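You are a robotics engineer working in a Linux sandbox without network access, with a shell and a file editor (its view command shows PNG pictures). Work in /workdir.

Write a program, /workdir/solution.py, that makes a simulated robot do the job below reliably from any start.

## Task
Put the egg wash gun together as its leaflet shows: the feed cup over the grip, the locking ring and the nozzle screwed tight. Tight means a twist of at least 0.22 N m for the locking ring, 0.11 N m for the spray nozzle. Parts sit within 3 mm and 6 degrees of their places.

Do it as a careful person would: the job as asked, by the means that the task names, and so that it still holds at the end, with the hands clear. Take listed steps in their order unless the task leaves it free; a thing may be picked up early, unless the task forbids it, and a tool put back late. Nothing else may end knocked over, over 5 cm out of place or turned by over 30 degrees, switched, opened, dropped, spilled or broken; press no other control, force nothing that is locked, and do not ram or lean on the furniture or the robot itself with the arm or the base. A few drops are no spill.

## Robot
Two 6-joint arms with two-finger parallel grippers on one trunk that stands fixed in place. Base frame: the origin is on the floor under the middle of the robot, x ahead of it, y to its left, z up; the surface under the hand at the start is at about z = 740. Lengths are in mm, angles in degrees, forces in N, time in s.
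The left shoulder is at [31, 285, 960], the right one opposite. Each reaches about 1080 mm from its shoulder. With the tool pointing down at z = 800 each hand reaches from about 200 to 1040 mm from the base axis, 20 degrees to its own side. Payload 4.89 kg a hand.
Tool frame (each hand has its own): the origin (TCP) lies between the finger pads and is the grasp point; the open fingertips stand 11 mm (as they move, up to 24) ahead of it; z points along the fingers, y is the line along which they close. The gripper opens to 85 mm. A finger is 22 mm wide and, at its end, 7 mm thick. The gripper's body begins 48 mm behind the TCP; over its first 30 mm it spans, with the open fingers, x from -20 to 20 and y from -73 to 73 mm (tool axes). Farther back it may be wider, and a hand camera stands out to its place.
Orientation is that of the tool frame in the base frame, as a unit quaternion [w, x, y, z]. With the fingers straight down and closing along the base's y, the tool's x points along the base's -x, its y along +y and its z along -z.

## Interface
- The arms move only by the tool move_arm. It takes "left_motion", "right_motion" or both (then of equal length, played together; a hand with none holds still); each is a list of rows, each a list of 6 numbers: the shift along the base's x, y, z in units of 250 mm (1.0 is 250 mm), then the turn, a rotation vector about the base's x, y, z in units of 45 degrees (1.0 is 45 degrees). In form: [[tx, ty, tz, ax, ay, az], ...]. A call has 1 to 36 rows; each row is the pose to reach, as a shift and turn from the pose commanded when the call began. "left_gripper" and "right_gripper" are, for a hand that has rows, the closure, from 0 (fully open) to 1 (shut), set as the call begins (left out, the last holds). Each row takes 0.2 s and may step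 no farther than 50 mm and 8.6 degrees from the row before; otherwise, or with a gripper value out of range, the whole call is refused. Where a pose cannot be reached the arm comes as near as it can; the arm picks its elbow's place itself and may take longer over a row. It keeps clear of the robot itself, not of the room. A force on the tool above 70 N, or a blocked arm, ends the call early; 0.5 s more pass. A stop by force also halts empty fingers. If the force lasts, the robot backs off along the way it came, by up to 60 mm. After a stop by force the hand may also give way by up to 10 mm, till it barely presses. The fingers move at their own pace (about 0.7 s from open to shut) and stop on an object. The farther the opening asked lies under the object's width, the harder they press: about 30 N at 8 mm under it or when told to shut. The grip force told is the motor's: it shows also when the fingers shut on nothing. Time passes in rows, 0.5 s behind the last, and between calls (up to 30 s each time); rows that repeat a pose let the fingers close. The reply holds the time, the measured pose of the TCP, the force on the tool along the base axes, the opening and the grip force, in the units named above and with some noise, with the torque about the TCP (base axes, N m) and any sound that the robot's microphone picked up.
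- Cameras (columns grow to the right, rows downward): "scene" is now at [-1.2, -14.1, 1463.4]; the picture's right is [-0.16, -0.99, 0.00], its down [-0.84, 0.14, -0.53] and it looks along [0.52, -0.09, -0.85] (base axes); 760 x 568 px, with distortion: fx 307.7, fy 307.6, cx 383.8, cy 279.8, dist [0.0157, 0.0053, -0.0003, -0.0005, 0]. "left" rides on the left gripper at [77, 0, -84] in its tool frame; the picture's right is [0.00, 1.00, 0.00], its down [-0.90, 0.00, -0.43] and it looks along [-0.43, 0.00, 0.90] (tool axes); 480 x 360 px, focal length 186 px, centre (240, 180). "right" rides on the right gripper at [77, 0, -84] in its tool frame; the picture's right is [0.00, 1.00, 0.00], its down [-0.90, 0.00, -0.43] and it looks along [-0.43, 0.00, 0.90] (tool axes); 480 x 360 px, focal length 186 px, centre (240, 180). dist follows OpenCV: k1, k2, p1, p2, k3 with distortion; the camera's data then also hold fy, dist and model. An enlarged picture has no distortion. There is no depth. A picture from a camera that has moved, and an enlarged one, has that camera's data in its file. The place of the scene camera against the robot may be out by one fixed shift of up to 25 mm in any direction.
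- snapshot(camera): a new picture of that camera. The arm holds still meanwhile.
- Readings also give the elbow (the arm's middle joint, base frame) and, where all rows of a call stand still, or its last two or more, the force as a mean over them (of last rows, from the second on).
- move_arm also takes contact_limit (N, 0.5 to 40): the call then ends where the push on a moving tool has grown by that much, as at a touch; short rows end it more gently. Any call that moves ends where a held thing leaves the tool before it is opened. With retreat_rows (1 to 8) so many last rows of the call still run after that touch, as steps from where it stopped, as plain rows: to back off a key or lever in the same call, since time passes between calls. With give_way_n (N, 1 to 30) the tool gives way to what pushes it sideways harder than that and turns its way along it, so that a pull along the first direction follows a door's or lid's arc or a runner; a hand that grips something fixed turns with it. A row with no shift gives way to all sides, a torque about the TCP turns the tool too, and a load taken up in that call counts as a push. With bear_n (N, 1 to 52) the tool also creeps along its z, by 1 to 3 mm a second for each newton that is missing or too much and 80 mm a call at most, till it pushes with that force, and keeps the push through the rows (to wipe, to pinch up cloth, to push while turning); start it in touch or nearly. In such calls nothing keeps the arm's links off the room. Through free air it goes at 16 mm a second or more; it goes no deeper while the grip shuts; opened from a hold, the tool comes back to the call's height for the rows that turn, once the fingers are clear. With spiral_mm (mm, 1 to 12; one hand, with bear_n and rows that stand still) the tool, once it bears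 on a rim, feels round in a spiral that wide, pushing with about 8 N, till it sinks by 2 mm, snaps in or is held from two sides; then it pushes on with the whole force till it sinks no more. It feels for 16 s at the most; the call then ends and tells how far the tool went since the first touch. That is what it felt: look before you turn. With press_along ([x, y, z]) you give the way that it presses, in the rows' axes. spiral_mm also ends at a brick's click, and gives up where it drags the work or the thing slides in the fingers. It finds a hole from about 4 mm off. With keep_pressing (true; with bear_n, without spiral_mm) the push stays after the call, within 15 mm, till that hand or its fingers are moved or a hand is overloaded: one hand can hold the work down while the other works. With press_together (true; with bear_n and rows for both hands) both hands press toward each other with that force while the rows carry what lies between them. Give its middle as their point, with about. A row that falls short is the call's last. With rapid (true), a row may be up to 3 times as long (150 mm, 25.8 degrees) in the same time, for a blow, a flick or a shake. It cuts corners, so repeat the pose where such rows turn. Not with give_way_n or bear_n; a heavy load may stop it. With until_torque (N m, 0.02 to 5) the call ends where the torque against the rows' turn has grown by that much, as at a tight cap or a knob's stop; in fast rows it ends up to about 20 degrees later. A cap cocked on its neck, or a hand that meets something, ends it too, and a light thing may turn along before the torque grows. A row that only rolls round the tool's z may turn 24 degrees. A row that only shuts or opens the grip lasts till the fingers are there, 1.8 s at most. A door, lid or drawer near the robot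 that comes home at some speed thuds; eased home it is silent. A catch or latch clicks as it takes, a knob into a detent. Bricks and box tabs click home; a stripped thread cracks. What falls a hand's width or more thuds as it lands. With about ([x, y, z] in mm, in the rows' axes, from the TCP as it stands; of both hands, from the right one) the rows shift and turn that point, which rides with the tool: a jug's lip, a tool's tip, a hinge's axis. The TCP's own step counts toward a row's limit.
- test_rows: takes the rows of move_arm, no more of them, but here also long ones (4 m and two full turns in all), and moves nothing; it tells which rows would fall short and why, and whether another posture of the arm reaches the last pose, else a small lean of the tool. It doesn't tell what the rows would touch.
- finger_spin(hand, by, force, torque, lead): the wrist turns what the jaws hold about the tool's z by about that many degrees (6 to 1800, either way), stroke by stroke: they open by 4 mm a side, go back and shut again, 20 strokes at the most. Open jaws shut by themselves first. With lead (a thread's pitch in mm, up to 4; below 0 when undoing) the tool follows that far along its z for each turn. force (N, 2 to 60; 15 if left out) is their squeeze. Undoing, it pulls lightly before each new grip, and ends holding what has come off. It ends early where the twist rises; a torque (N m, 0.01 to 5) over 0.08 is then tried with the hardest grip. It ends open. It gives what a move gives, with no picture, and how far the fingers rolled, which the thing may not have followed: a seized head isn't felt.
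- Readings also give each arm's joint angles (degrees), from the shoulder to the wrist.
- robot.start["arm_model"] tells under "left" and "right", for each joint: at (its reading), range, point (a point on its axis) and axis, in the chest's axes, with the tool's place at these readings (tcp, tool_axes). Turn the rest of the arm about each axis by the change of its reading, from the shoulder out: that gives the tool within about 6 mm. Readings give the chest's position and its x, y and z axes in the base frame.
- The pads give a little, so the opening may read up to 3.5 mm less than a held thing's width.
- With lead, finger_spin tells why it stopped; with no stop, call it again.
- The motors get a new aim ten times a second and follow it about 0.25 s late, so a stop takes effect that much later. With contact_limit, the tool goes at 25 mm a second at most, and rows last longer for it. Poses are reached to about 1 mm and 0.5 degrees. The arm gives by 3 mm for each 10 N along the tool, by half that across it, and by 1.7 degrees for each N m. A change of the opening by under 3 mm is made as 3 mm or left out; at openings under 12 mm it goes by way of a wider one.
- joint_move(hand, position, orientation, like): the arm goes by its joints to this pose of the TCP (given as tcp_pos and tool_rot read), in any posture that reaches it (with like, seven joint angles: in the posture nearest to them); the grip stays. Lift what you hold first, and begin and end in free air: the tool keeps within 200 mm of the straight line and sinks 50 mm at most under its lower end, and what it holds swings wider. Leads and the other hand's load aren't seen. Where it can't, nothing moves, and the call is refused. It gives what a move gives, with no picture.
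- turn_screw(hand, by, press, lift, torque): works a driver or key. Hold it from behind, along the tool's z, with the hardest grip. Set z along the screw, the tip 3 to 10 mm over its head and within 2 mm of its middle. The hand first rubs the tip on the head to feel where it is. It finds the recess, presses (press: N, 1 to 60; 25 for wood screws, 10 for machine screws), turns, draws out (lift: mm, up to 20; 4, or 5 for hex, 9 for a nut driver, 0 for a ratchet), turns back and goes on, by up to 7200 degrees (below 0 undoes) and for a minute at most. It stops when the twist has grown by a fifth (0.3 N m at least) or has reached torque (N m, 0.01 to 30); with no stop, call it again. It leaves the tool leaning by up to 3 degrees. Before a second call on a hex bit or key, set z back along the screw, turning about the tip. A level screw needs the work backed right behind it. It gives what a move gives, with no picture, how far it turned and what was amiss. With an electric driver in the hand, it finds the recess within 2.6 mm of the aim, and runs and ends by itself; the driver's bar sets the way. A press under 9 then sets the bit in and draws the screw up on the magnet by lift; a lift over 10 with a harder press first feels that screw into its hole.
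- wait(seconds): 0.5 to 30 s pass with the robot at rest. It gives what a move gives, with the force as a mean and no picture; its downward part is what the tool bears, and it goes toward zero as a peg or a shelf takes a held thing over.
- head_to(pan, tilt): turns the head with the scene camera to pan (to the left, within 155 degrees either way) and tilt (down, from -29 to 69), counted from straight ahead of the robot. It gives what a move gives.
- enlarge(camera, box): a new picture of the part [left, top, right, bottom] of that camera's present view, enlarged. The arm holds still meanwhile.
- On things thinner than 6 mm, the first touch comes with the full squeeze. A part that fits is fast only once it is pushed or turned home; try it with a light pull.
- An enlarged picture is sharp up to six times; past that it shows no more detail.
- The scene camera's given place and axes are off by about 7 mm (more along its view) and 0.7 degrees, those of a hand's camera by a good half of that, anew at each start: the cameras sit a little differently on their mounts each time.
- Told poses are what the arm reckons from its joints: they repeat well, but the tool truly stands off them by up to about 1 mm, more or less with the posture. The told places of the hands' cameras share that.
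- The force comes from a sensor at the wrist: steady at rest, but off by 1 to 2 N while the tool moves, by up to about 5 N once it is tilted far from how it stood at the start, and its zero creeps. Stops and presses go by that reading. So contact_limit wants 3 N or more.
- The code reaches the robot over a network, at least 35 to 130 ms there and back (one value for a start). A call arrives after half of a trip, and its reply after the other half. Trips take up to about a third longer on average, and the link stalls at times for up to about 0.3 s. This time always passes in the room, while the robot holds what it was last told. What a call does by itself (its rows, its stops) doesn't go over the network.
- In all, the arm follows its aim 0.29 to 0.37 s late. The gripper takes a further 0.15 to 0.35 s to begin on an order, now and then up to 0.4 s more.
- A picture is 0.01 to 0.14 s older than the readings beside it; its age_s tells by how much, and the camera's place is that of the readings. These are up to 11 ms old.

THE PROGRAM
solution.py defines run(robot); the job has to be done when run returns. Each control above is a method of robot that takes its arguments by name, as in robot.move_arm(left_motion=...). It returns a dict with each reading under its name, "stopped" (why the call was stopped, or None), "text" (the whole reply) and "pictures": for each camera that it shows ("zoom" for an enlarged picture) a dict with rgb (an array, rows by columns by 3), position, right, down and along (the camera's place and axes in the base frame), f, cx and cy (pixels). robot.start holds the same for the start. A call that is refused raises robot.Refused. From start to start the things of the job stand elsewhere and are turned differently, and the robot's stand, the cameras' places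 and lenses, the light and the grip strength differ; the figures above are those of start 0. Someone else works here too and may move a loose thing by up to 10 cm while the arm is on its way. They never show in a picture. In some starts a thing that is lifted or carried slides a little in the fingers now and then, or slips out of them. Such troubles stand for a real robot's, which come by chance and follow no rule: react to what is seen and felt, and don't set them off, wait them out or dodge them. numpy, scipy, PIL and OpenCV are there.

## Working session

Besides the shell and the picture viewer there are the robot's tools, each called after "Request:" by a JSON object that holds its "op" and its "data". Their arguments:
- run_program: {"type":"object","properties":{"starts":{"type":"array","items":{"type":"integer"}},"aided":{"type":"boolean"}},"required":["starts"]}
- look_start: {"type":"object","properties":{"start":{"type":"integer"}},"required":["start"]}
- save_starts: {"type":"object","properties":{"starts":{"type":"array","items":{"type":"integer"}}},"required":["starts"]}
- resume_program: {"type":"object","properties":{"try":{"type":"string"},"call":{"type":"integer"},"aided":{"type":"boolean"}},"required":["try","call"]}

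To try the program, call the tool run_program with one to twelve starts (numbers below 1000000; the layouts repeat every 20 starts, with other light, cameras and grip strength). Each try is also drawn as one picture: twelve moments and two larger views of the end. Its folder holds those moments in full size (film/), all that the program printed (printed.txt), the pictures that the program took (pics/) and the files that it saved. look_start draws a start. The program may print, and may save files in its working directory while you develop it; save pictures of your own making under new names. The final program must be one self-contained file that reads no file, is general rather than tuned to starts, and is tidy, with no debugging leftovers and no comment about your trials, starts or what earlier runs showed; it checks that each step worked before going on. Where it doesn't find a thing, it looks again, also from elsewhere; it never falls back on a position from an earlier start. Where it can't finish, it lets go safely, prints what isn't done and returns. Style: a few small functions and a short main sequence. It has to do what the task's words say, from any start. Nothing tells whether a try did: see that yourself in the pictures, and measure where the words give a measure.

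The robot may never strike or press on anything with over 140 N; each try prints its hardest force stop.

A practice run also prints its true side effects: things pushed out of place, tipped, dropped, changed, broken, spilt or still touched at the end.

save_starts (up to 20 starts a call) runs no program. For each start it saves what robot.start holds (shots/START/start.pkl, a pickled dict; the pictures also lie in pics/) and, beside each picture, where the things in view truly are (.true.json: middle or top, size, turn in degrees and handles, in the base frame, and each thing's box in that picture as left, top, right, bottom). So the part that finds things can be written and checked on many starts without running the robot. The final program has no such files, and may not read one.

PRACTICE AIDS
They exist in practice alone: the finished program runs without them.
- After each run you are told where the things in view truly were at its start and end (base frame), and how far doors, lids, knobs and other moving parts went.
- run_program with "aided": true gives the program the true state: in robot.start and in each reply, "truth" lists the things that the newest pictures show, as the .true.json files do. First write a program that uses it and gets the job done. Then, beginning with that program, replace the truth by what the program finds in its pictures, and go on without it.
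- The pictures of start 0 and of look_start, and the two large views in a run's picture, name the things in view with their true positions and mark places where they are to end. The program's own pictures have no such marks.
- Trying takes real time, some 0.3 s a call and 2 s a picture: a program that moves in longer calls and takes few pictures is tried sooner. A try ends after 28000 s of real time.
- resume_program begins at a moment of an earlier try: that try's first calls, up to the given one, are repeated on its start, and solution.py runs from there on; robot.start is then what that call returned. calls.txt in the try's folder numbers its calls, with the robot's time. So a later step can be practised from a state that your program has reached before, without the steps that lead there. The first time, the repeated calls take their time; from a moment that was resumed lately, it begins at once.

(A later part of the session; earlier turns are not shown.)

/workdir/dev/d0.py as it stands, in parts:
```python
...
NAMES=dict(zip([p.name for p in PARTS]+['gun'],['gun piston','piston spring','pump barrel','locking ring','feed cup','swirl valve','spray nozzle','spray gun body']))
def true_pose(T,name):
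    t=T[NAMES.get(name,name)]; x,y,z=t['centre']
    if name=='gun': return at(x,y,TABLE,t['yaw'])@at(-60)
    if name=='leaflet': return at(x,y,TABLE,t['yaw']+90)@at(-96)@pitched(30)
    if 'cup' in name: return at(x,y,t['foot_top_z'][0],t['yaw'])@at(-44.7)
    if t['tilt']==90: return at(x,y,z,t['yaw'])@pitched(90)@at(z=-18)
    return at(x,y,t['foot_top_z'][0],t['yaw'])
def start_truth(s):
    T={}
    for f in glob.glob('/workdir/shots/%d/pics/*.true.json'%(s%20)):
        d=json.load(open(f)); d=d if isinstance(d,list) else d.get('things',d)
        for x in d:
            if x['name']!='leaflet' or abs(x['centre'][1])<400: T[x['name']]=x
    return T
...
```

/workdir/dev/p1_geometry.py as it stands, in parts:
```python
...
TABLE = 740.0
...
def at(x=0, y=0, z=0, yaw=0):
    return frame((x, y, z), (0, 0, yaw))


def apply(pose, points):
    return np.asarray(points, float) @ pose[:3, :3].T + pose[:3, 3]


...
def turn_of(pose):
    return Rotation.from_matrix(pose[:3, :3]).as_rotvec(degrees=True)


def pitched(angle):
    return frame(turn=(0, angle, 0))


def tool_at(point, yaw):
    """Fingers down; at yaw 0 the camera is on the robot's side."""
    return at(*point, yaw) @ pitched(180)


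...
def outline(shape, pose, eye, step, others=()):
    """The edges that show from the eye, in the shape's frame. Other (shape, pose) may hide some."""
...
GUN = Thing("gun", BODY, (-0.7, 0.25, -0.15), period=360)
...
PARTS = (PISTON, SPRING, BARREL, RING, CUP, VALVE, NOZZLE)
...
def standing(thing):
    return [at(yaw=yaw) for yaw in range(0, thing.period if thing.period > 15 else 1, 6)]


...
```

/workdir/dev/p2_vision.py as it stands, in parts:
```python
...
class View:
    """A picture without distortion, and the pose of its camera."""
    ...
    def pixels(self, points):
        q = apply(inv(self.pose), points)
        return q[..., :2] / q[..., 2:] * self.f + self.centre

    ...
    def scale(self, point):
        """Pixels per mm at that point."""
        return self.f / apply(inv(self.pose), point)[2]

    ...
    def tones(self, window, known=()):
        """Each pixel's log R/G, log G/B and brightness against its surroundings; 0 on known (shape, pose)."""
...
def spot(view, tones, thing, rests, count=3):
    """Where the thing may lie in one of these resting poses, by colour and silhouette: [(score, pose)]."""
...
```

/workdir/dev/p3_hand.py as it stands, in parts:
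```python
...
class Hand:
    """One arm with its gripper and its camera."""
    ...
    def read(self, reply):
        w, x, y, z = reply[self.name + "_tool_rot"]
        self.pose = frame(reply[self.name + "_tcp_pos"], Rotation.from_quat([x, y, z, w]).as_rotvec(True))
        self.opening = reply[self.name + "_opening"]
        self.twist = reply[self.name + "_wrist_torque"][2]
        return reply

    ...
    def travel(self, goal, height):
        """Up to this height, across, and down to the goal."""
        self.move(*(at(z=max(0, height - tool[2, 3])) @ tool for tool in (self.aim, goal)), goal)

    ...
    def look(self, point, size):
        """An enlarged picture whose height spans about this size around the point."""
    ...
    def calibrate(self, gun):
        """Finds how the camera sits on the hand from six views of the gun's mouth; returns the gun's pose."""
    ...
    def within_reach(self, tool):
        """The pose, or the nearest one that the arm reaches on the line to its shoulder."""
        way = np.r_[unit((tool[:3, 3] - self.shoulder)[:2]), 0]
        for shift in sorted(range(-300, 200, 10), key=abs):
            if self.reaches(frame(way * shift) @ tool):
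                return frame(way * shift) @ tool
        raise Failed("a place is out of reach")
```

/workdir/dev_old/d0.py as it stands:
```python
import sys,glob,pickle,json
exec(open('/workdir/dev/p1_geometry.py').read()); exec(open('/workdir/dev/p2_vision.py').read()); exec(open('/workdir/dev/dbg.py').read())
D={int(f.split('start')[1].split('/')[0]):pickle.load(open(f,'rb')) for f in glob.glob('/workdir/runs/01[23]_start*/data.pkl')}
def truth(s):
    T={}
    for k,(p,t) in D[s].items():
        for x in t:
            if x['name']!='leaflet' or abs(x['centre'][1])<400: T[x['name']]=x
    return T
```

```bash
cd /workdir; cat dev/p2_vision.py; cat dev/p3_hand.py
```

```text
# ---------------------------------------------------------------- fitting models to pictures

class View:
    """A picture without distortion, and the pose of its camera."""

    def __init__(self, picture, mount=np.eye(4), shift=(0, 0, 0)):
        self.rgb, self.f = picture["rgb"], picture["f"]
        self.centre = np.array([picture["cx"], picture["cy"]]) - 0.5
        self.middle = np.array(self.rgb.shape[1::-1]) / 2
        self.told = np.eye(4)
        self.told[:3] = np.c_[picture["right"], picture["down"], picture["along"], picture["position"]]
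        self.pose = frame(shift) @ self.told @ mount
        self.eye = self.pose[:3, 3]
        self.image = cv2.GaussianBlur(np.sqrt(self.rgb.astype(np.float32) / 255 + 0.02), (0, 0), 0.8)

    def pixels(self, points):
        q = apply(inv(self.pose), points)
        return q[..., :2] / q[..., 2:] * self.f + self.centre

    def ground(self, uv, z):
        """The point at height z that this pixel shows."""
        ray = self.pose[:3, :3] @ np.r_[(uv - self.centre) / self.f, 1]
        return self.eye + ray * (z - self.eye[2]) / ray[2]

    def trace(self, pose, points, ways):
        """Where edge points lie in the picture, and their normals there."""
        uv = self.pixels(apply(pose, points))
        return uv, unit(self.pixels(apply(pose, points + 0.1 * ways)) - uv)[:, ::-1] * (1, -1)

    def scale(self, point):
        """Pixels per mm at that point."""
        return self.f / apply(inv(self.pose), point)[2]

    def shows(self, uv):
        return ((uv > 2) & (uv < 2 * self.middle - 3)).all(-1)

    def sample(self, uv, image=None):
        return cv2.remap(self.image if image is None else image, uv.astype(np.float32), None,
                         cv2.INTER_LINEAR, borderMode=cv2.BORDER_REPLICATE)

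    def corners(self, shape, pose):
        """For each solid, the polygon that it covers in the picture, in eighths of a pixel."""
        points = (self.pixels(apply(pose, rims_of((s,)))) for s in shape if not s.hole)
        return [cv2.convexHull(np.int32(uv * 8))[:, 0] for uv in points]

    def tones(self, window, known=()):
        """Each pixel's log R/G, log G/B and brightness against its surroundings; 0 on known (shape, pose)."""
        free = np.ones(self.rgb.shape[:2], np.uint8)
        for shape, pose in known:
            for polygon in self.corners(shape, pose):
                cv2.fillConvexPoly(free, polygon, 0, shift=3)
        free = cv2.erode(free, np.ones((9, 9)))[..., None]
        logs = np.log(cv2.GaussianBlur(self.rgb.astype(np.float32), (0, 0), 1) + 10)
        tones = logs @ np.float32([[1, 0, 0.11], [-1, 1, 0.11], [0, -1, 0.11]])
        tones = (tones - np.median(tones[free[..., 0] > 0], 0)) * free
        small = np.uint8(np.clip(tones[2::4, 2::4] * 200 + 128.5, 0, 255))
        around = cv2.medianBlur(small, int(window * self.scale(self.ground(self.middle, TABLE)) / 4) | 1)
        return (tones - (cv2.resize(np.float32(around), free.shape[1::-1]) - 128) / 200) * free

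    def nearest_edges(self, uv, normals, reach):
        """How far along each normal the picture has an edge, and how sure that is."""
        t = np.arange(-reach - 1, reach + 1.01, 0.5)
        profile = self.sample(uv[:, None] + normals[:, None] * t[:, None])
        slope, t = norm(profile[:, 2:] - profile[:, :-2], axis=2), t[2:-2]
        before, peak, after = slope[:, :-2], slope[:, 1:-1], slope[:, 2:]
        merit = np.where((peak >= before) & (peak > after), np.sqrt(peak) * np.exp(-(t / reach) ** 2), 0)
        i = np.arange(len(uv)), merit.argmax(1)
        offset = t[i[1]] + 0.25 * (before[i] - after[i]) / np.minimum(before[i] - 2 * peak[i] + after[i], -1e-6)
        weight = np.where((merit[i] > 0) & self.shows(uv), np.minimum(peak[i] / 0.04, 1) ** 2, 0)
        return np.where(weight > 0, offset, 0), weight


def search(view, shape, poses, shifts, step, others=()):
    """The best of these poses at these shifts, by how well its outline lies on edges: (score, pose)."""
    best = (-1, poses[0])
    for pose in poses:
        points, ways = outline(shape, pose, view.eye, max(step, 1.5), others)
        if len(points) < 8:
            continue
        pick = np.linspace(0, len(points) - 1, min(len(points), 120)).astype(int)
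        normals = view.trace(pose, points[pick], ways[pick])[1] * max(1, 0.6 * step * view.scale(pose[:3, 3]))
        uv = view.pixels(apply(pose, points[pick]) + shifts[:, None])
        across = norm(view.sample(uv + normals) - view.sample(uv - normals), axis=2)
        ahead = normals[:, ::-1] * (1, -1)
        along = norm(view.sample(uv + ahead) - view.sample(uv - ahead), axis=2)
        scores = (np.maximum(across - along, 0) / (across + 0.08)).mean(1)
        if scores.max() > best[0]:
            best = (scores.max(), frame(shifts[scores.argmax()]) @ pose)
    return best


def refine(view, shape, pose, slack, others=(), axes=np.eye(4), reaches=(6, 4, 3, 2, 2)):
    """Fits the pose to the edges: (share of the outline that is matched, pose).

    slack tells how far it may shift along and turn about the given axes.
    """
    free = np.flatnonzero(slack)
    stiffness = np.diag((2 / np.array(slack, float)[free]) ** 2)
    pivot = frame(pose[:3, 3] - axes[:3, 3]) @ axes

    def moved(values):
        change = np.zeros(6)
        change[free] = values
        return pivot @ frame(change[:3], change[3:]) @ inv(pivot) @ pose

    x = np.zeros(len(free))
    for reach in reaches:
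        points, ways = outline(shape, moved(x), view.eye, max(0.6, 3 / view.scale(pose[:3, 3])), others)
        if len(points) < 8:
            return 0, pose
        uv, normals = view.trace(moved(x), points, ways)
        offset, sure = view.nearest_edges(uv, normals, reach)
        slopes = np.array([((view.pixels(apply(moved(x + 0.01 * e), points)) - uv) * normals).sum(1) / 0.01
                           for e in np.eye(len(x))]).T
        dx = np.zeros(len(x))
        for _ in range(5):
            weighted = slopes.T * sure / (1 + ((slopes @ dx - offset) * 3 / reach) ** 2) ** 2
            dx = np.linalg.solve(weighted @ slopes + stiffness, weighted @ offset - stiffness @ x)
        x += dx
    return (sure * (np.abs(slopes @ dx - offset) < 1.2)).sum() / max(view.shows(uv).sum(), len(uv) / 2), moved(x)


def fit(view, shape, pose, span, turn, others=()):
    """Fits a shape that rests within span mm and turn degrees of the pose: (match, pose)."""
    middle = apply(pose, middle_of(shape))
    poses = [at(*middle, yaw) @ frame(-middle) @ pose for yaw in grid(turn, 3, [[1]])[:, 0]]
    pose = search(view, shape, poses, grid(span, 0.8), 0.8, others)[1] if span else pose
    match, pose = refine(view, shape, pose, (3, 3, 0, 0, 0, min(turn, 3)), others)
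    blocks = tuple(s for s in shape if s.sides == 4)
    if not blocks:
        return match, pose
    exact = tuple(s for s in shape if s not in blocks)
    return refine(view, exact, pose, (1, 1, 0, 0, 0, 0.3), [*others, (blocks, pose)])


def overlay(view, evidence, shape, pose):
    """Slides the shape's silhouette to where it best covers the evidence: (score, pose)."""
    polygons = view.corners(shape, pose)
    band = int(8 * view.scale(pose[:3, 3])) + 1
    low, high = np.vstack(polygons).min(0) // 8 - band, np.vstack(polygons).max(0) // 8 + band + 1
    mask = np.zeros((high - low)[::-1], np.float32)
    for polygon in polygons:
        cv2.fillConvexPoly(mask, np.int32(polygon - low * 8), 1, shift=3)
    reach = int(0.4 * max(mask.shape))
    patch = cv2.getRectSubPix(evidence, (high - low + 2 * reach).tolist(), ((low + high - 1) / 2).tolist())
    surplus = cv2.matchTemplate(patch, 2 * mask - cv2.dilate(mask, np.ones((2 * band + 1,) * 2)), cv2.TM_CCORR)
    scores = np.sqrt(np.maximum(surplus / mask.sum(), 0)) * cv2.matchTemplate(patch, mask, cv2.TM_CCOEFF_NORMED)
    _, score, _, corner = cv2.minMaxLoc(scores)
    middle = apply(pose, middle_of(shape))
    return score, frame(view.ground(view.pixels(middle) + corner - reach, middle[2]) - middle) @ pose


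def spot(view, tones, thing, rests, count=3):
    """Where the thing may lie in one of these resting poses, by colour and silhouette: [(score, pose)]."""
    strength, along = norm(tones, axis=2) + 1e-6, tones @ np.float32(unit(np.array(thing.tone)))
    alike = np.float32(ramp(along, 0, norm(thing.tone)) * ramp(along / strength, 0.6, 0.9))
    evidence = np.float32(alike + (1 - alike) * ramp(strength, 0.04, 0.16) / 2)
    middle = middle_of(thing.shape)
    size = np.median(np.ptp(rims_of(thing.shape), axis=0)) * view.scale(view.ground(view.middle, TABLE)) / 3.5
    blobs = cv2.GaussianBlur(alike, (0, 0), size) - cv2.GaussianBlur(alike, (0, 0), 2.5 * size)
    peaks = np.argwhere((blobs > 0.07) & (blobs == cv2.dilate(blobs, np.ones((int(5 * size) | 1,) * 2))))
    found = []
    for peak in sorted(peaks, key=lambda p: -blobs[tuple(p)]):
        point = view.ground(peak[::-1], TABLE + apply(rests[0], middle)[2])
        if 170 < point[0] < 1000 and abs(point[1]) < 460 and len(found) < count:
            poses = [at(*(point - apply(rest, middle))[:2], TABLE) @ rest for rest in rests]
            pose = max((overlay(view, evidence, thing.shape, pose) for pose in poses), key=lambda fit: fit[0])[1]
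            found.append(overlay(view, evidence, thing.shape, pose))
    return found


# ---------------------------------------------------------------- the hands

class Failed(Exception):
    """A step did not work."""


CAMERA = np.array([[0, -0.902, -0.431, 77], [1, 0, 0, 0], [0, -0.431, 0.902, -84], [0, 0, 0, 1]])
WRIST = (block(-20, 20, 80, -100, -48), rod(-200, -98, 38), rod(-300, -200, 50),
         block(-55, -30, 36, -123, -83), block(35, 99, 44, -120, -83))


def fingertips(opening):
    """How far the fingertips stand ahead of the TCP."""
    return 24.3 - 13.3 * (max(opening - 5, 0) / 80) ** 2.2


def fingers(opening):
    """The shape of the fingers and their links, in the tool frame."""
    tip, side = fingertips(opening), opening / 2
    return tuple(solid for way in (1, -1) for solid in (
        block(-11, 11, 7, tip - 38, tip, way * (side + 3.5)), block(-11, 11, 8, tip - 38, tip - 6, way * (side + 10)),
        block(-17, 17, 30, tip - 62, tip - 40, way * (side + 18)),
        block(-20, 20, 20, -95, tip - 62, way * (55 + opening / 10))))


class Hand:
    """One arm with its gripper and its camera."""

    def __init__(self, robot, name):
        self.robot, self.name = robot, name
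        self.side = 1 if name == "left" else -1
        self.shoulder = np.add(robot.start["arm_model"][name]["point"][0], robot.start["chest position"])
        self.mount = np.eye(4)  # the camera's true pose against its told one
        self.read(robot.start)
        self.aim = self.pose

    def read(self, reply):
        w, x, y, z = reply[self.name + "_tool_rot"]
        self.pose = frame(reply[self.name + "_tcp_pos"], Rotation.from_quat([x, y, z, w]).as_rotvec(True))
        self.opening = reply[self.name + "_opening"]
        self.twist = reply[self.name + "_wrist_torque"][2]
        return reply

    def wrist(self, point, z):
        """For a tool at this point with this z: the axes of the two joints before the last, and where they meet."""
        out = (point - 242 * z - self.shoulder)[:2]
        across = at(yaw=bearing(out) + self.side * np.degrees(np.arcsin(134 / max(norm(out), 150))))[:3, 1]
        outward = unit(np.cross(z, across))
        return across, outward, point - 242 * z - 100 * outward

    def roll(self, tool):
        """The angle of the last joint."""
        outward = self.wrist(tool[:3, 3], tool[:3, 2])[1]
        return np.degrees(np.arctan2(np.cross(outward, tool[:3, 0]) @ tool[:3, 2], -outward @ tool[:3, 0]))

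    def rolled(self, point, z=(0, 0, -1), roll=0):
        """The tool's pose at this point with this z and this angle of the last joint."""
        tool, z = frame(point), unit(np.array(z, float))
        x = -self.wrist(tool[:3, 3], z)[1]
        tool[:3, :3] = np.c_[x, np.cross(z, x), z]
        return tool @ at(yaw=-roll)

    def reaches(self, tool):
        across, _, joint = self.wrist(tool[:3, 3], tool[:3, 2])
        out, up = np.cross(joint - self.shoulder, across)[2], (joint - self.shoulder)[2]
        return out > 150 and 260 < np.hypot(out, up) < 795 and abs(across @ tool[:3, 2]) < 0.85 \
            and abs(self.roll(tool)) < 171

    def gap(self, tool, opening, points):
        """How far the hand at this pose stays from the points and from the table."""
        across, _, joint = self.wrist(tool[:3, 3], tool[:3, 2])
        housings = joint + np.outer((0, 127), self.side * across)
        return min(distance(WRIST + fingers(opening), apply(inv(tool), points)).min(),
                   norm(points[::5, None] - housings, axis=2).min() - 70,
                   apply(tool, rims_of(WRIST))[:, 2].min() - TABLE - 5, joint[2] - TABLE - 80)

    def path(self, start, goal, step=40):
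        """Poses along a straight line, with the last joint kept within its range."""
        ends = [np.r_[tool[:3, 3], tool[:3, 2], self.roll(tool)] for tool in (start, goal)]

        def line(n):
            return [self.rolled(s[:3], s[3:6], s[6]) for s in np.linspace(*ends, n + 1)]

        rough = line(10)
        turn = max(norm(turn_of(b @ inv(a))) for a, b in zip(rough, rough[1:])) * 10
        return line(int(max(norm(goal[:3, 3] - start[:3, 3]) / step, turn / 7.5)) + 1)[1:]

    def play(self, poses, **options):
        """Plays the poses; returns why the arm stopped, if it did."""
        for first in range(0, len(poses), 22):
            batch = poses[first:first + 22]
            rows = [[*(p - self.aim)[:3, 3] / 250, *turn_of(p @ inv(self.aim)) / 45] for p in batch]
            reply = self.read(self.robot.move_arm(**{self.name + "_motion": np.array(rows).tolist()}, **options))
            self.aim = batch[-1]
            if reply["stopped"] or norm((self.pose - self.aim)[:3, 3]) > 12:
                self.aim = self.pose
                return reply["stopped"] or "the arm fell short"
        return None

    def move(self, *goals):
        poses = [self.aim]
        for goal in goals:
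            if np.abs(goal - poses[-1]).max() > 1e-3:
                poses += self.path(poses[-1], goal) + [goal] * 2
        stopped = self.play(poses[1:])
        if stopped:
            raise Failed(stopped)

    def feel(self, goal, step=5):
        """Goes slowly to the goal, or until it touches something."""
        return self.play(self.path(self.aim, goal, step) + [goal] * 2, contact_limit=6)

    def travel(self, goal, height):
        """Up to this height, across, and down to the goal."""
        self.move(*(at(z=max(0, height - tool[2, 3])) @ tool for tool in (self.aim, goal)), goal)

    def grip(self, opening):
        self.play([self.aim] * 2, **{self.name + "_gripper": float(np.clip(1 - opening / 85, 0, 1))})

    def look(self, point, size):
        """An enlarged picture whose height spans about this size around the point."""
        q = apply(inv(self.pose @ CAMERA @ self.mount), point)
        half = np.array([4, 3]) * np.clip(round(186 * size / q[2] / 6), 10, 60)
        middle = np.clip(np.round((240, 180) + 186 * q[:2] / q[2]), half, (480, 360) - half)
        reply = self.robot.enlarge(camera=self.name, box=[int(v) for v in (*middle - half, *middle + half)])
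        view = View(reply["pictures"]["zoom"], self.mount)
        view.tool = view.told @ inv(CAMERA)
        return view

    def calibrate(self, gun):
        """Finds how the camera sits on the hand from six views of the gun's mouth; returns the gun's pose."""
        mouth, views, seen = apply(gun, (0, 0, 92)), [], []
        for roll, height, back in ((0, 190, -30), (-70, 190, 20), (-70, 70, 0), (0, 70, 0), (70, 70, 0), (70, 150, -70)):
            tool = self.rolled(mouth + (0, 0, height), roll=roll) @ at(back)
            self.move(self.within_reach(tool))
            view = self.look(mouth, 75)
            poses = [frame(unit(view.eye - mouth) * depth) @ gun for depth in range(-18, 19, 3)]
            match, pose = refine(view, MOUTH, search(view, MOUTH, poses, grid(16, 0.8), 0.8)[1], (5, 5, 5, 0, 0, 3))
            note("cal", self.name, match, pose)  # dev
            if match < 0.6:
                raise Failed("the gun's mouth was not where it had been")
            views.append(view)
            seen.append(apply(inv(view.pose) @ pose, (0, 0, 92)))

        def errors(x):
            expected = [apply(inv(v.told @ frame(x[:3], x[3:6])), (x[6], x[7], mouth[2])) for v in views]
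            misses = [(*(e[:2] - s[:2] * e[2] / s[2]), 0.3 * (e[2] - s[2])) for e, s in zip(expected, seen)]
            return np.r_[np.ravel(misses), 0.2 * x[3:6]]

        best = least_squares(errors, np.r_[np.zeros(6), mouth[:2]], loss="soft_l1", f_scale=0.2)
        note("mount", best.x, np.abs(best.fun).max())  # dev
        if np.abs(best.fun).max() > 1:
            raise Failed("the gun moved while it was being measured")
        self.mount = frame(best.x[:3], best.x[3:6])
        return at(*best.x[6:], TABLE, yaw_of(pose))

    def within_reach(self, tool):
        """The pose, or the nearest one that the arm reaches on the line to its shoulder."""
        way = np.r_[unit((tool[:3, 3] - self.shoulder)[:2]), 0]
        for shift in sorted(range(-300, 200, 10), key=abs):
            if self.reaches(frame(way * shift) @ tool):
                return frame(way * shift) @ tool
        raise Failed("a place is out of reach")
```

```bash
cd /workdir; cat dev/dbg.py dev/d0.py dev/d3.py; cat dev/x1.py; cat solution.py | tail -80; cat mont.py
```

```text
# ---------------------------------------------------------------- DEV ONLY
import pickle, time, os
np.set_printoptions(precision=2, suppress=True, linewidth=200)
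def draw(v,shape,T,others=(),sc=1,im=None,col=(255,255,0)):
    if im is None: im=cv2.resize(np.ascontiguousarray(v.rgb[...,::-1]),None,fx=sc,fy=sc,interpolation=cv2.INTER_CUBIC)
    p,_=outline(shape,T,v.eye,max(.6,4/v.scale(T[:3,3])),others)
    for u in (v.pixels(apply(T,p))+.5)*sc-.5:
        if abs(u).max()<1e4: cv2.circle(im,(int(u[0]*8),int(u[1]*8)),5,col,-1,cv2.LINE_AA,3)
    return im
def fmt(T): return '%s %s'%(T[:3,3],turn_of(T))
import sys,glob,pickle,json,time
for f in ('p1_geometry','p2_vision','dbg'): exec(open('/workdir/dev/%s.py'%f).read())
NAMES=dict(zip([p.name for p in PARTS]+['gun'],['gun piston','piston spring','pump barrel','locking ring','feed cup','swirl valve','spray nozzle','spray gun body']))
def true_pose(T,name):
    t=T[NAMES.get(name,name)]; x,y,z=t['centre']
    if name=='gun': return at(x,y,TABLE,t['yaw'])@at(-60)
    if name=='leaflet': return at(x,y,TABLE,t['yaw']+90)@at(-96)@pitched(30)
    if 'cup' in name: return at(x,y,t['foot_top_z'][0],t['yaw'])@at(-44.7)
    if t['tilt']==90: return at(x,y,z,t['yaw'])@pitched(90)@at(z=-18)
    return at(x,y,t['foot_top_z'][0],t['yaw'])
def start_truth(s):
    T={}
    for f in glob.glob('/workdir/shots/%d/pics/*.true.json'%(s%20)):
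        d=json.load(open(f)); d=d if isinstance(d,list) else d.get('things',d)
        for x in d:
            if x['name']!='leaflet' or abs(x['centre'][1])<400: T[x['name']]=x
    return T
def scene_data(): return {int(f.split('start')[1].split('/')[0]):pickle.load(open(f,'rb')) for f in glob.glob('/workdir/runs/01[23]_start*/data.pkl')}
exec(open('/workdir/dev/d0.py').read())
D=scene_data(); SH=pickle.load(open('dev/SH.pkl','rb')); ims=[]
MIX=.5
for s in sorted(D):
    T=start_truth(s); t0=time.time(); line=''
    for key in ('full','work'):
        v=View(D[s][key][0],shift=SH[s]); tn=v.tones(1200)
        c=sorted(spot(v,tn,LEAFLET,[at(yaw=a)@pitched(30) for a in range(-60,70,4)]),key=lambda f:-f[0]); P=c[0][1]
        sc,Q=search(v,LEAFLET.shape,[at(*P[:3,3],yaw_of(P)+a)@pitched(30) for a in range(-12,13,2)],grid(40,4),5)
        q,Q=refine(v,LEAFLET.shape,Q,(20,20,0,0,0,5))
        if 'leaflet' in T:
            G=true_pose(T,'leaflet'); line+=' | %.2f %.2f %s %.1f'%(c[0][0],q,apply(inv(at(*G[:3,3],yaw_of(G))),Q[:3,3])[:2],wrap(yaw_of(Q)-yaw_of(G)))
    tn=v.tones(600,[(LEAFLET.shape,Q)])
    c=sorted(spot(v,tn,GUN,[at(yaw=a) for a in range(0,360,8)]),key=lambda f:-f[0]); G=true_pose(T,'gun'); P=c[0][1]
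    sc,Q=search(v,BODY,[P@at(60,yaw=a)@at(-60) for a in range(-8,9,2)],grid(18,1.5),1.5); q,Q=refine(v,BODY,Q,(5,5,0,0,0,3))
    line+=' gun %s %s %.0f -> %.2f %s %.1f'%(np.array([x[0] for x in c]),(P-G)[:2,3],wrap(yaw_of(P)-yaw_of(G)),q,(Q-G)[:2,3],wrap(yaw_of(Q)-yaw_of(G)))
    print(s,line,'%.1fs'%(time.time()-t0))
TRUTH={}; N=[0]
class Spy:
    def __init__(s,robot): s.r=robot; s.start=robot.start; s.Refused=robot.Refused; s.note(robot.start); s.n=0
    def note(s,r):
        for t in r.get('truth') or []: TRUTH[t['name']]=t
        return r
    def __getattr__(s,n):
        def f(**k):
            r=s.note(getattr(s.r,n)(**k)); s.n+=1; s.last=r
            extra=[l for l in r['text'].split('\n') if not l.startswith(('left','right','time','chest','head'))]
            if n!='enlarge' and (extra or r['stopped']): print('      #%d'%s.n,n,r['stopped'],extra)
            return r
        return f
def save(tag,v,shape,T,others=()):
    N[0]+=1; cv2.imwrite('o%03d_%s.png'%(N[0],tag),draw(v,shape,T,others))
NAMES=dict(zip([p.name for p in PARTS],['gun piston','piston spring','pump barrel','locking ring','feed cup','swirl valve','spray nozzle']))
def true_pose(name):
    t=TRUTH[NAMES.get(name,name)]; x,y,z=t['centre']
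    if 'body' in name: return at(x,y,TABLE,t['yaw'])@at(-60)
    if 'cup' in name: return at(x,y,TABLE,t['yaw'])@at(-44.7)
    if t['tilt']==90: return at(x,y,z,t['yaw'])@frame(turn=(0,90,0))@at(z=-18)
    return at(x,y,t['foot_top_z'][0],t['yaw'])
def over(h,goal,z=TABLE+230):
    p=h.aim[:3,3]; z=max(z,goal[2,3])
    if p[2]<z-1: h.move(at(z=z-p[2])@h.aim)
    h.move(at(z=z-goal[2,3])@goal); h.move(goal)
def park(h): over(h,tool_at((480,h.side*470,1080),0))
def calibrate(h,gun):
    views,seen=[],[]
    top=apply(gun,(0,0,92))
    for yaw,height,back in ((0,190,30),(-70,190,70),(-70,70,0),(0,70,0),(70,70,0),(70,190,-20)):
        T=tool_at(top+(0,0,height),h.heading(top)+yaw)@at(-back)
        h.move(T) if views else over(h,T)
        v=h.look(top,75); ray=unit(v.eye-top)
        s,P=search(v,MOUTH,[frame(ray*k)@gun for k in range(-15,16,3)],grid(12,.8),.8)
        q,P=refine(v,MOUTH,P,(5,5,5,0,0,3)); views.append(v); seen.append(apply(inv(v.pose)@P,(0,0,92))); print('  cal',round(s,2),round(q,2),fmt(P))
    def res(x):
        out=[]
        for v,q in zip(views,seen):
            e=apply(inv(v.told@frame(x[:3],x[3:6])),(x[6],x[7],TABLE+92))
            out+=[*(e[:2]/e[2]-q[:2]/q[2])*e[2],(e[2]-q[2])*.3]
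        return np.r_[out,x[3:6]*.2]
    r=least_squares(res,np.r_[np.zeros(6),top[:2]],loss='soft_l1',f_scale=.2); print('cal',r.x,np.abs(r.fun).max())
    h.mount=frame(r.x[:3],r.x[3:6]); return at(r.x[6],r.x[7],TABLE,bearing(P[:2,0]))
def grasp_of(part,yaw): return tool_at((part.hold[0],0,part.hold[1]+fingertips(part.width)),yaw)
def stat(h,tag):
    r=h.robot.last; print('  ',tag,'#%d'%h.robot.n,'p',h.pose[:3,3]-(0,0,TABLE),'err',h.pose[:3,3]-h.aim[:3,3],'yaw %.1f'%tool_yaw(h.pose),'F',h.force,'M',r.get(h.name+'_wrist_torque'),'op',h.opening,r.get(h.name+'_grip_force'))
def run(robot):
    robot=Spy(robot); L,R=Hand(robot,'left'),Hand(robot,'right')
    park(L); park(R); robot.snapshot(camera='scene')
    gun=calibrate(L,true_pose('spray gun body')); h=L
    built=[]
    for part in PARTS[:6]:
        print(part.name)
        h.grip(part.width+22)
        for k in range(2):
            robot.snapshot(camera='scene')
            P=true_pose(part.name); yaw=bearing(P[:2,0])
            gy={0:wrap(-yaw),60:min([a for a in range(-180,180,60)],key=lambda a:abs(wrap(yaw+a+90)))+90,360:0}[part.period]
            G=grasp_of(part,gy)
            over(h,at(z=70)@P@G@at(-45*(part is not CUP)))
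            robot.snapshot(camera='scene')
            if norm(true_pose(part.name)[:3,3]-P[:3,3])<3: break
        shape=EYE if part is CUP else part.shape
        v=h.look(apply(P,(0,0,15)),75); s,P=search(v,shape,[P],grid(5,.5),.5,h.pieces(v.tool)); q,P=refine(v,shape,P,(3,3,0,0,0,3*bool(part.period)),h.pieces(v.tool)); print('   found',round(s,2),round(q,2),fmt(P),'truth',fmt(true_pose(part.name))); save('find',v,shape,P,h.pieces(v.tool))
        h.move(at(z=70)@P@G); h.move(P@G,contact_limit=8); stat(h,'at grasp')
        h.grip(part.width-(4 if part in(SPRING,) else 9)); stat(h,'closed')
        held=inv(h.pose)@P; held[1,3]=0
        def inhand(tag):
            v=h.look(apply(h.pose@held,(0,0,15)),80 if part in (PISTON,BARREL,RING) else 45); q,Q=refine(v,shape,v.tool@held,(1,1,1,1,2,2*bool(part.period)),h.pieces(v.tool),axes=v.tool); save(tag,v,shape,Q,h.pieces(v.tool))
            print('   ',tag,round(q,2),fmt(inv(v.tool)@Q@inv(held)))
        inhand('held')
        h.move(at(z=100)@h.aim); stat(h,'lifted'); inhand('lifted')
        a=bearing(P[:2,0])
        if part.period: a=min([bearing(gun[:2,0])+k for k in range(0,360,part.period)],key=lambda k:abs(wrap(k-a)))
        goal=at(*gun[:3,3],a)
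        over(h,at(z=part.entry+45)@goal@inv(held)@at(-40*(part is not CUP)))
        gshape=HEAD; others=h.pieces(h.pose)+[(part.shape,h.pose@held)]+[(p.shape,gun@at(z=p.seat)) for p in built]
        if BARREL in built: gshape=raised(BARREL.shape,BARREL.seat); others=[o for o in others if o[0] is not BARREL.shape]+[(BODY,gun)]
        v=h.look(apply(gun,(0,0,125 if BARREL in built else 90)),70); q,g=refine(v,gshape,gun,(2,2,2,0,0,2),others); print('   gun',round(q,2),fmt(g),'was',fmt(gun)); save('gun',v,gshape,g,others)
        gun=at(*g[:2,3],TABLE,bearing(g[:2,0]) if BARREL not in built else bearing(gun[:2,0])); goal=at(*gun[:3,3],a)
        h.move(at(z=part.entry+45)@goal@inv(held)); h.move(at(z=part.entry+4)@goal@inv(held)); stat(h,'entry'); inhand('entry')
        z={SPRING.name:86}.get(part.name,part.seat-4)
        stop=h.move(at(z=z)@goal@inv(held),step=4,contact_limit=6); stat(h,'down'); print('    part z',(h.pose@held)[2,3]-TABLE)
        inhand('down')
        if part is RING:
            for k in range(3):
                r=h.read(robot.finger_spin(hand=h.name,by=720,force=25,torque=.3,lead=2)); print(r['text'].split('\n')[0]); h.aim=h.pose; stat(h,'spun'); robot.enlarge(camera='scene',box=[310,220,390,290]); print(TRUTH[NAMES[part.name]],TRUTH['spray gun body'])
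        h.grip(part.width+14); stat(h,'open'); h.move(at(z=70)@h.aim)
        v=h.look(apply(gun,(0,0,110)),90); save('after',v,part.shape,gun@at(z=part.seat)); print('   ',TRUTH[NAMES[part.name]],TRUTH['spray gun body'])
        built.append(part)
    park(h); robot.enlarge(camera='scene',box=[300,200,410,290])
        out = point[:2] - self.base
        return bearing(out) + self.side * np.degrees(np.arcsin(135 / max(norm(out), 150)))

    def roll(self, tool):
        return wrap(tool_yaw(tool) - self.heading(tool[:3, 3]))

    def path(self, start, goal, step=40, turn_step=7.5):
        """Poses along a straight line; the wrist turns the way that stays within its range."""
        yaw = self.heading(goal[:3, 3]) + self.roll(goal) - self.heading(start[:3, 3]) - self.roll(start)
        lean = turn_of(inv(at(yaw=yaw) @ start) @ goal)
        shift = goal[:3, 3] - start[:3, 3]
        n = int(max(norm(shift) / step, np.hypot(yaw, norm(lean)) / turn_step)) + 1
        return [at(*start[:3, 3] + shift * t, yaw * t) @ frame(turn=turn_of(start)) @ frame(turn=lean * t)
                for t in np.arange(1, n + 1) / n]

    def rows(self, poses, start):
        return [[*map(float, (p[:3, 3] - start[:3, 3]) / 250), *map(float, turn_of(p @ inv(start)) / 45)] for p in poses]

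    def play(self, poses, **options):
        """Plays the poses; returns why the arm stopped, if it did."""
        for first in range(0, len(poses), 22):
            batch = poses[first:first + 22]
            reply = self.read(self.robot.move_arm(**{self.name + "_motion": self.rows(batch, self.aim)}, **options))
            self.aim = batch[-1]
            if reply["stopped"] or norm(self.pose[:3, 3] - self.aim[:3, 3]) > 4:
                self.aim = self.pose
                return reply["stopped"] or "out of reach"
        return None

    def move(self, goal, step=40, **options):
        poses = self.path(self.aim, goal, step)
        return self.play(poses + poses[-1:] * 2, **options)

    def grip(self, opening):
        self.play([self.aim] * 2, **{self.name + "_gripper": float(np.clip(1 - opening / 85, 0, 1))})

    def look(self, point, size):
        """An enlarged picture that spans about this size around the point."""
        q = apply(inv(self.pose @ CAMERA @ self.mount), point)
        half = np.array([4, 3]) * np.clip(round(186 * size / q[2] / 6), 10, 60)
        middle = np.clip(np.round((240, 180) + 186 * q[:2] / q[2]), half, (480, 360) - half)
        reply = self.robot.enlarge(camera=self.name, box=[int(v) for v in (*middle - half, *middle + half)])
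        view = View(reply["pictures"]["zoom"], self.mount, self.shift)
        view.tool = view.pose @ inv(CAMERA @ self.mount)
        return view

    def pieces(self, tool):
        return [(shape, tool @ pose) for shape, pose in gripper(self.opening)]


# ---------------------------------------------------------------- DEV ONLY
import pickle, time, os
np.set_printoptions(precision=2, suppress=True, linewidth=200)
def draw(v,shape,T,others=(),sc=1,im=None,col=(255,255,0)):
    if im is None: im=cv2.resize(np.ascontiguousarray(v.rgb[...,::-1]),None,fx=sc,fy=sc,interpolation=cv2.INTER_CUBIC)
    p,_=outline(shape,T,v.eye,max(.6,4/v.scale(T[:3,3])),others)
    for u in (v.pixels(apply(T,p))+.5)*sc-.5:
        if abs(u).max()<1e4: cv2.circle(im,(int(u[0]*8),int(u[1]*8)),5,col,-1,cv2.LINE_AA,3)
    return im
def fmt(T): return '%s %s'%(T[:3,3],turn_of(T))
def run(robot):
    L,R=Hand(robot,'left'),Hand(robot,'right')
    for h in (L,R):
        h.move(at(z=max(0,1100-h.aim[2,3]))@h.aim); h.move(tool_at((430,h.side*500,1100),0))
    robot.head_to(pan=0,tilt=54)
    out={}
    def grab(k,cam,box):
        r=robot.enlarge(camera=cam,box=[int(v) for v in box]); out[k]=(r['pictures']['zoom'],r['truth']); return r['pictures']['zoom']
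    v=View(grab('full','scene',[0,0,760,568]))
    s=View(robot.snapshot(camera='scene')['pictures']['scene'])
    c=s.centre+.5; w=s.f*.64
    grab('work','scene',[c[0]-w,c[1]-.75*w,c[0]+w,c[1]+.75*w])
    for i in (0,1):
        for j in (0,1):
            grab('t%d%d'%(i,j),'scene',[c[0]-w+i*w,c[1]-.75*w+j*.75*w,c[0]+i*w,c[1]+j*.75*w])
    for h in (L,R):
        h.move(tool_at((520,h.side*100,1090),0,20))
        grab(h.name,h.name,[0,0,480,360]); grab(h.name+'2',h.name,[120,50,360,230])
        h.move(tool_at((430,h.side*500,1100),0))
    pickle.dump(out,open('data.pkl','wb'))
import sys, cv2, numpy as np
# usage: mont.py out cols scale files...
out,cols,sc=sys.argv[1],int(sys.argv[2]),float(sys.argv[3])
ims=[]
for f in sys.argv[4:]:
    im=cv2.imread(f); 
    im=cv2.resize(im,None,fx=sc,fy=sc,interpolation=cv2.INTER_AREA if sc<1 else cv2.INTER_CUBIC)
    cv2.putText(im,'/'.join(f.split('/')[-3:]).replace('/pics','').replace('.png',''),(3,12),0,0.4,(0,255,255),1)
    ims.append(im)
h=max(i.shape[0] for i in ims); w=max(i.shape[1] for i in ims)
rows=(len(ims)+cols-1)//cols
M=np.zeros((rows*h,cols*w,3),np.uint8)
for k,i in enumerate(ims): M[k//cols*h:k//cols*h+i.shape[0],k%cols*w:k%cols*w+i.shape[1]]=i
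cv2.imwrite(out,M)
```

View /workdir/start0/pics/000_scene.png

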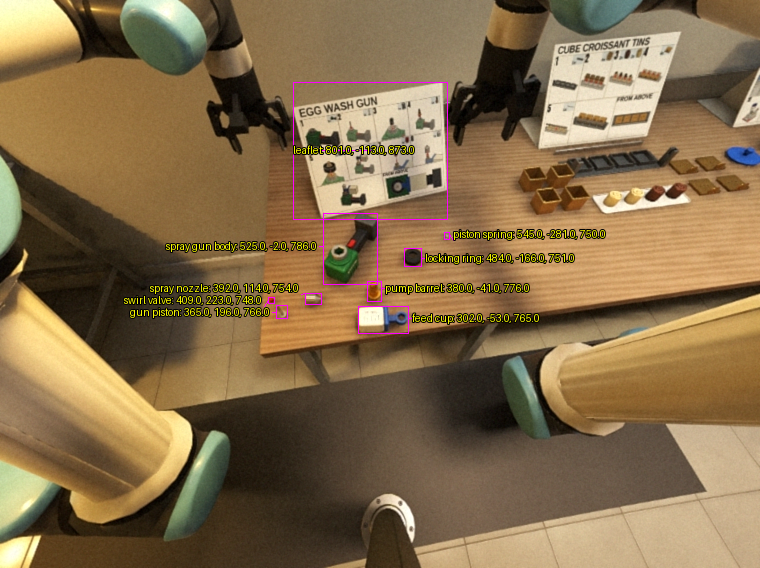

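```bash
cd /workdir; ls runs | tail -30; ls runs/012_start0 runs/012_start0/pics; cat dev/t1.py; python3 - <<'E'
exec(open('/workdir/dev/d0.py').read())
for s in range(20):
    T=start_truth(s)
    print(s,' '.join('%s(%d,%d,%d)'%(n[:4] if n!='spray nozzle' else 'noz',*true_pose(T,n)[:2,3],T[NAMES.get(n,n)]['yaw']) if NAMES.get(n,n) in T else n[:4]+'?' for n in ['gun','leaflet']+[p.name for p in PARTS]))
E
```

```text
003_start0
004_start0
005_start0
005_start7
006_start0
007_start0
008_start0
009_start0
010_start0
011_start0
012_start0
012_start1
012_start2
012_start3
012_start4
012_start5
012_start6
012_start7
012_start8
012_start9
013_start10
013_start11
013_start12
013_start13
013_start14
013_start15
013_start16
013_start17
013_start18
013_start19
runs/012_start0:
calls.txt
data.pkl
film
film.png
pics
printed.txt
solution.py

runs/012_start0/pics:
000_left.json
000_left.png
000_right.json
000_right.png
000_scene.json
000_scene.png
007_zoom.json
007_zoom.png
008_scene.json
008_scene.png
009_zoom.json
009_zoom.png
010_zoom.json
010_zoom.png
011_zoom.json
011_zoom.png
012_zoom.json
012_zoom.png
013_zoom.json
013_zoom.png
015_zoom.json
015_zoom.png
016_zoom.json
016_zoom.png
020_zoom.json
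020_zoom.png
021_zoom.json
021_zoom.png
exec(open('/workdir/dev/d0.py').read()); exec(open('/workdir/dev/p3_hand.py').read())
class R: start=pickle.load(open('/workdir/shots/0/start.pkl','rb'))
for n in ('left','right'):
    h=Hand(R,n); print(h.shoulder,h.roll(h.pose),R.start[n+'_joint angles'],h.wrist(h.pose[:3,3],h.pose[:3,2]),h.reaches(h.pose))
    T=tool_at((500,50,900),40)@pitched(30); print(np.abs(h.rolled(T[:3,3],T[:3,2],h.roll(T))-T).max())
    t=time.time(); P=h.path(h.pose,T); print(len(P),time.time()-t,max(norm(turn_of(b@inv(a))) for a,b in zip(P,P[1:])))
for p in PARTS: print(p.name,fmt(lying(p)[0]),len(bulk_of(p.shape)))
print(len(bulk_of(BODY)),len(bulk_of(LEAFLET.shape)))
0 gun(475,32,-35) leaf(705,-126,-82) pist(365,196,-56) spri(545,-281,-166) pump(380,-41,-70) lock(484,-166,-179) feed(297,-97,84) swir(409,223,9) noz(395,131,-101)
1 gun(461,-61,10) leaf(692,-15,-86) pist(354,16,-113) spri(613,77,24) pump(564,165,26) lock(413,108,-115) feed(384,-257,10) swir(378,216,-27) noz(516,97,22)
2 gun(590,14,-61) leaf(792,13,-96) pist(725,-99,-100) spri(493,-165,-62) pump(582,146,70) lock(472,-58,-146) feed(688,-286,96) swir(541,-181,-82) noz(689,173,160)
3 gun(629,-224,152) leaf(727,-166,-84) pist(606,102,6) spri(625,167,-180) pump(640,-19,-37) lock(501,24,-29) feed(377,-143,-63) swir(571,133,-91) noz(379,-351,85)
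4 gun(504,1,86) leaf(695,33,-96) pist(436,22,-30) spri(442,-44,-173) pump(395,152,-59) lock(586,257,-31) feed(418,-154,-7) swir(304,50,-100) noz(591,168,17)
5 gun(649,25,-50) leaf(652,188,-39) pist(537,-19,180) spri(432,-16,115) pump(515,34,-179) lock(415,100,104) feed(550,-164,22) swir(458,275,127) noz(463,221,51)
6 gun(451,-42,121) leaf(656,30,-103) pist(269,-67,163) spri(304,10,-32) pump(478,222,-142) lock(549,112,-104) feed(398,-358,82) swir(312,158,94) noz(522,-206,-123)
7 gun(576,-63,-103) leaf(701,15,-92) pist(572,137,24) spri(658,134,-137) pump(369,-10,123) lock(411,92,36) feed(393,-261,72) swir(456,-55,98) noz(496,81,61)
8 gun(545,-70,59) leaf(716,-61,-102) pist(402,96,16) spri(448,102,-178) pump(455,157,168) lock(695,248,-74) feed(370,-86,-28) swir(476,-186,-169) noz(624,140,-176)
9 gun(556,78,-97) leaf(701,-27,-103) pist(361,158,119) spri(461,63,-14) pump(369,104,99) lock(412,-115,75) feed(346,-260,13) swir(446,5,42) noz(558,181,-142)
10 gun(485,45,-90) leaf(652,9,-93) pist(272,24,-37) spri(580,25,35) pump(366,208,119) lock(370,123,52) feed(542,-163,-156) swir(612,211,136) noz(386,43,-72)
11 gun(547,147,178) leaf(696,-2,-84) pist(385,231,142) spri(438,9,-141) pump(474,318,80) lock(536,292,-93) feed(368,-234,82) swir(492,17,113) noz(465,80,-175)
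12 gun(573,-78,-106) leaf(730,18,-107) pist(551,21,114) spri(387,106,104) pump(379,-7,92) lock(499,114,124) feed(517,-299,-61) swir(445,-144,154) noz(423,252,-3)
13 gun(583,-21,112) leaf(692,108,-93) pist(436,43,47) spri(553,307,-131) pump(371,219,54) lock(466,232,-39) feed(437,-248,115) swir(586,180,42) noz(369,-36,2)
14 gun(454,-2,166) leaf(649,-99,-79) pist(391,259,-11) spri(663,219,-139) pump(361,165,123) lock(551,166,-56) feed(428,-186,46) swir(339,-204,-76) noz(564,3,-168)
15 gun(675,53,-82) leaf(769,25,-88) pist(434,34,-49) spri(715,132,-167) pump(601,220,125) lock(436,-24,97) feed(601,-247,-166) swir(498,12,-28) noz(616,75,-161)
16 gun(430,93,-179) leaf(639,-44,-82) pist(475,3,-98) spri(380,-132,-167) pump(561,160,142) lock(284,193,-136) feed(341,-373,62) swir(255,-56,105) noz(540,41,-65)
17 gun(627,153,-89) leaf? pist(420,239,70) spri(558,81,-164) pump(563,333,40) lock(716,186,13) feed(567,-134,54) swir(433,44,-1) noz(764,332,27)
18 gun(666,-13,-54) leaf(853,46,-38) pist(556,241,-46) spri(573,115,149) pump(425,9,-74) lock(648,128,89) feed(513,-42,-73) swir(586,203,-44) noz(386,148,9)
19 gun(601,158,-100) leaf(749,169,-103) pist(458,128,-11) spri(630,260,80) pump(480,-46,-147) lock(454,71,-81) feed(531,-123,-160) swir(676,256,13) noz(556,359,-145)
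```

```bash
cd /workdir; cat > dev/dbg.py <<'E'


# ---------------------------------------------------------------- DEV ONLY
import pickle, time, os
np.set_printoptions(precision=2, suppress=True, linewidth=200)
def draw(v,shape,T,others=(),sc=1,im=None,col=(255,255,0)):
    if im is None: im=cv2.resize(np.ascontiguousarray(v.rgb[...,::-1]),None,fx=sc,fy=sc,interpolation=cv2.INTER_CUBIC)
    p,_=outline(shape,T,v.eye,max(.6,4/v.scale(T[:3,3])),others)
    for u in (v.pixels(apply(T,p))+.5)*sc-.5:
        if abs(u).max()<1e4: cv2.circle(im,(int(u[0]*8),int(u[1]*8)),5,col,-1,cv2.LINE_AA,3)
    return im
def fmt(T): return '%s %s'%(T[:3,3],turn_of(T))
TRUTH={}; CALLS=[0]; LOG=[None]; LAST=[None]
def note(*a):
    def f(x):
        if isinstance(x,np.ndarray) and x.shape==(4,4): return fmt(x)
        if isinstance(x,(float,np.floating)): return '%.2f'%x
        if isinstance(x,Thing): return x.name
        return str(x)
    s='#%d '%CALLS[0]+' '.join(map(f,a))
    if LOG[0]: LOG[0].write(s+'\n'); LOG[0].flush()
    else: print(s)
def shot(tag,v,shape,T,others=()):
    if LOG[0]:
        cv2.imwrite('o%03d_%s.jpg'%(CALLS[0],tag.replace(' ','_')),draw(v,shape,T,others))
NAMES=dict(zip([p.name for p in PARTS]+['gun'],['gun piston','piston spring','pump barrel','locking ring','feed cup','swirl valve','spray nozzle','spray gun body']))
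def true_pose(T,name):
    t=T[NAMES.get(name,name)]; x,y,z=t['centre']
    if name=='gun': return at(x,y,TABLE,t['yaw'])@at(-60)
    if name=='leaflet': return at(x,y,TABLE,t['yaw']+90)@at(-96)@pitched(30)
    if 'cup' in name: return at(x,y,t['foot_top_z'][0],t['yaw'])@at(-44.7)
    if t['tilt']==90: return at(x,y,z,t['yaw'])@pitched(90)@at(z=-18)
    return at(x,y,t['foot_top_z'][0],t['yaw'])
def truth(thing):
    n=NAMES.get(thing.name,thing.name)
    return 'T:%s t%s'%(fmt(true_pose(TRUTH,thing.name)),TRUTH[n]['tilt']) if n in TRUTH else ''
class Spy:
    def __init__(s,robot):
        s.r=robot; s.start=robot.start; s.Refused=robot.Refused; s.see(robot.start); LOG[0]=open('log.txt','w')
    def see(s,r):
        for t in r.get('truth') or []:
            if t['name']!='leaflet' or abs(t['centre'][1])<400: TRUTH[t['name']]=t
        return r
    def __getattr__(s,n):
        def f(**k):
            r=s.see(getattr(s.r,n)(**k)); CALLS[0]+=1; LAST[0]=r
            extra=[l for l in r['text'].split('\n') if not l.startswith(('left','right','time','chest','head'))]
            if n not in('enlarge','snapshot') and (extra or r['stopped']): note('   ',n,r['stopped'],extra)
            return r
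        return f
E
cat > dev/d0.py <<'E'
import sys,glob,pickle,json,time
for f in ('p1_geometry','p2_vision','p3_hand','dbg'): exec(open('/workdir/dev/%s.py'%f).read())
def start_truth(s):
    T={}
    for f in glob.glob('/workdir/shots/%d/pics/*.true.json'%(s%20)):
        d=json.load(open(f)); d=d if isinstance(d,list) else d.get('things',d)
        for x in d:
            if x['name']!='leaflet' or abs(x['centre'][1])<400: T[x['name']]=x
    return T
def scene_data(g='01[23]'): return {int(f.split('start')[1].split('/')[0]):pickle.load(open(f,'rb')) for f in glob.glob('/workdir/runs/%s_start*/data.pkl'%g)}
E
cat > dev/x4.py <<'E'
def run(robot):
    robot=Spy(robot); H=[Hand(robot,'left'),Hand(robot,'right')]
    def park(h): h.travel(tool_at((330,h.side*620,1100),0),1100)
    for h in H: park(h)
    robot.head_to(pan=0,tilt=48)
    out={}
    r=robot.enlarge(camera='scene',box=[0,0,760,568]); out['scene']=(View(r['pictures']['zoom']).__dict__,dict(TRUTH))
    def over(h,p):
        h.travel(h.within_reach(tool_at((p[0]+77,p[1],TABLE+320),0)),TABLE+320)
    out['raster']=[]
    for h in H:
        gun=true_pose(TRUTH,'gun'); mid=apply(gun,(60,0,40))
        over(h,mid); v=h.look(mid,300); out['gun'+h.name]=(dict(v.__dict__,image=None),dict(TRUTH))
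        for k in range(2):
            try:
                c=max(spot(v,v.tones(600),GUN,standing(GUN)),key=lambda f:f[0]); note('gun',*c,truth(GUN))
                g=h.calibrate(c[1]); note('calibrated',g,truth(GUN)); break
            except Failed as e:
                note('FAILED',e); print('FAILED',e); over(h,mid); v=h.look(mid,400)
        pts=[(x,y*h.side,TABLE) for y,xs in ((300,(290,460,630,780)),(0,(780,630) if h.side>0 else (460,290))) for x in xs]
        for p in pts:
            over(h,p); v=h.look(p,260); out['raster'].append((dict(v.__dict__,image=None),dict(TRUTH)))
        park(h)
    out['scene'][0]['image']=None
    pickle.dump(out,open('data.pkl','wb'))
E
cat dev/p1_geometry.py dev/p2_vision.py dev/p3_hand.py dev/dbg.py dev/x4.py > solution.py; python3 -c "import solution"
```

```text
(no output)
```

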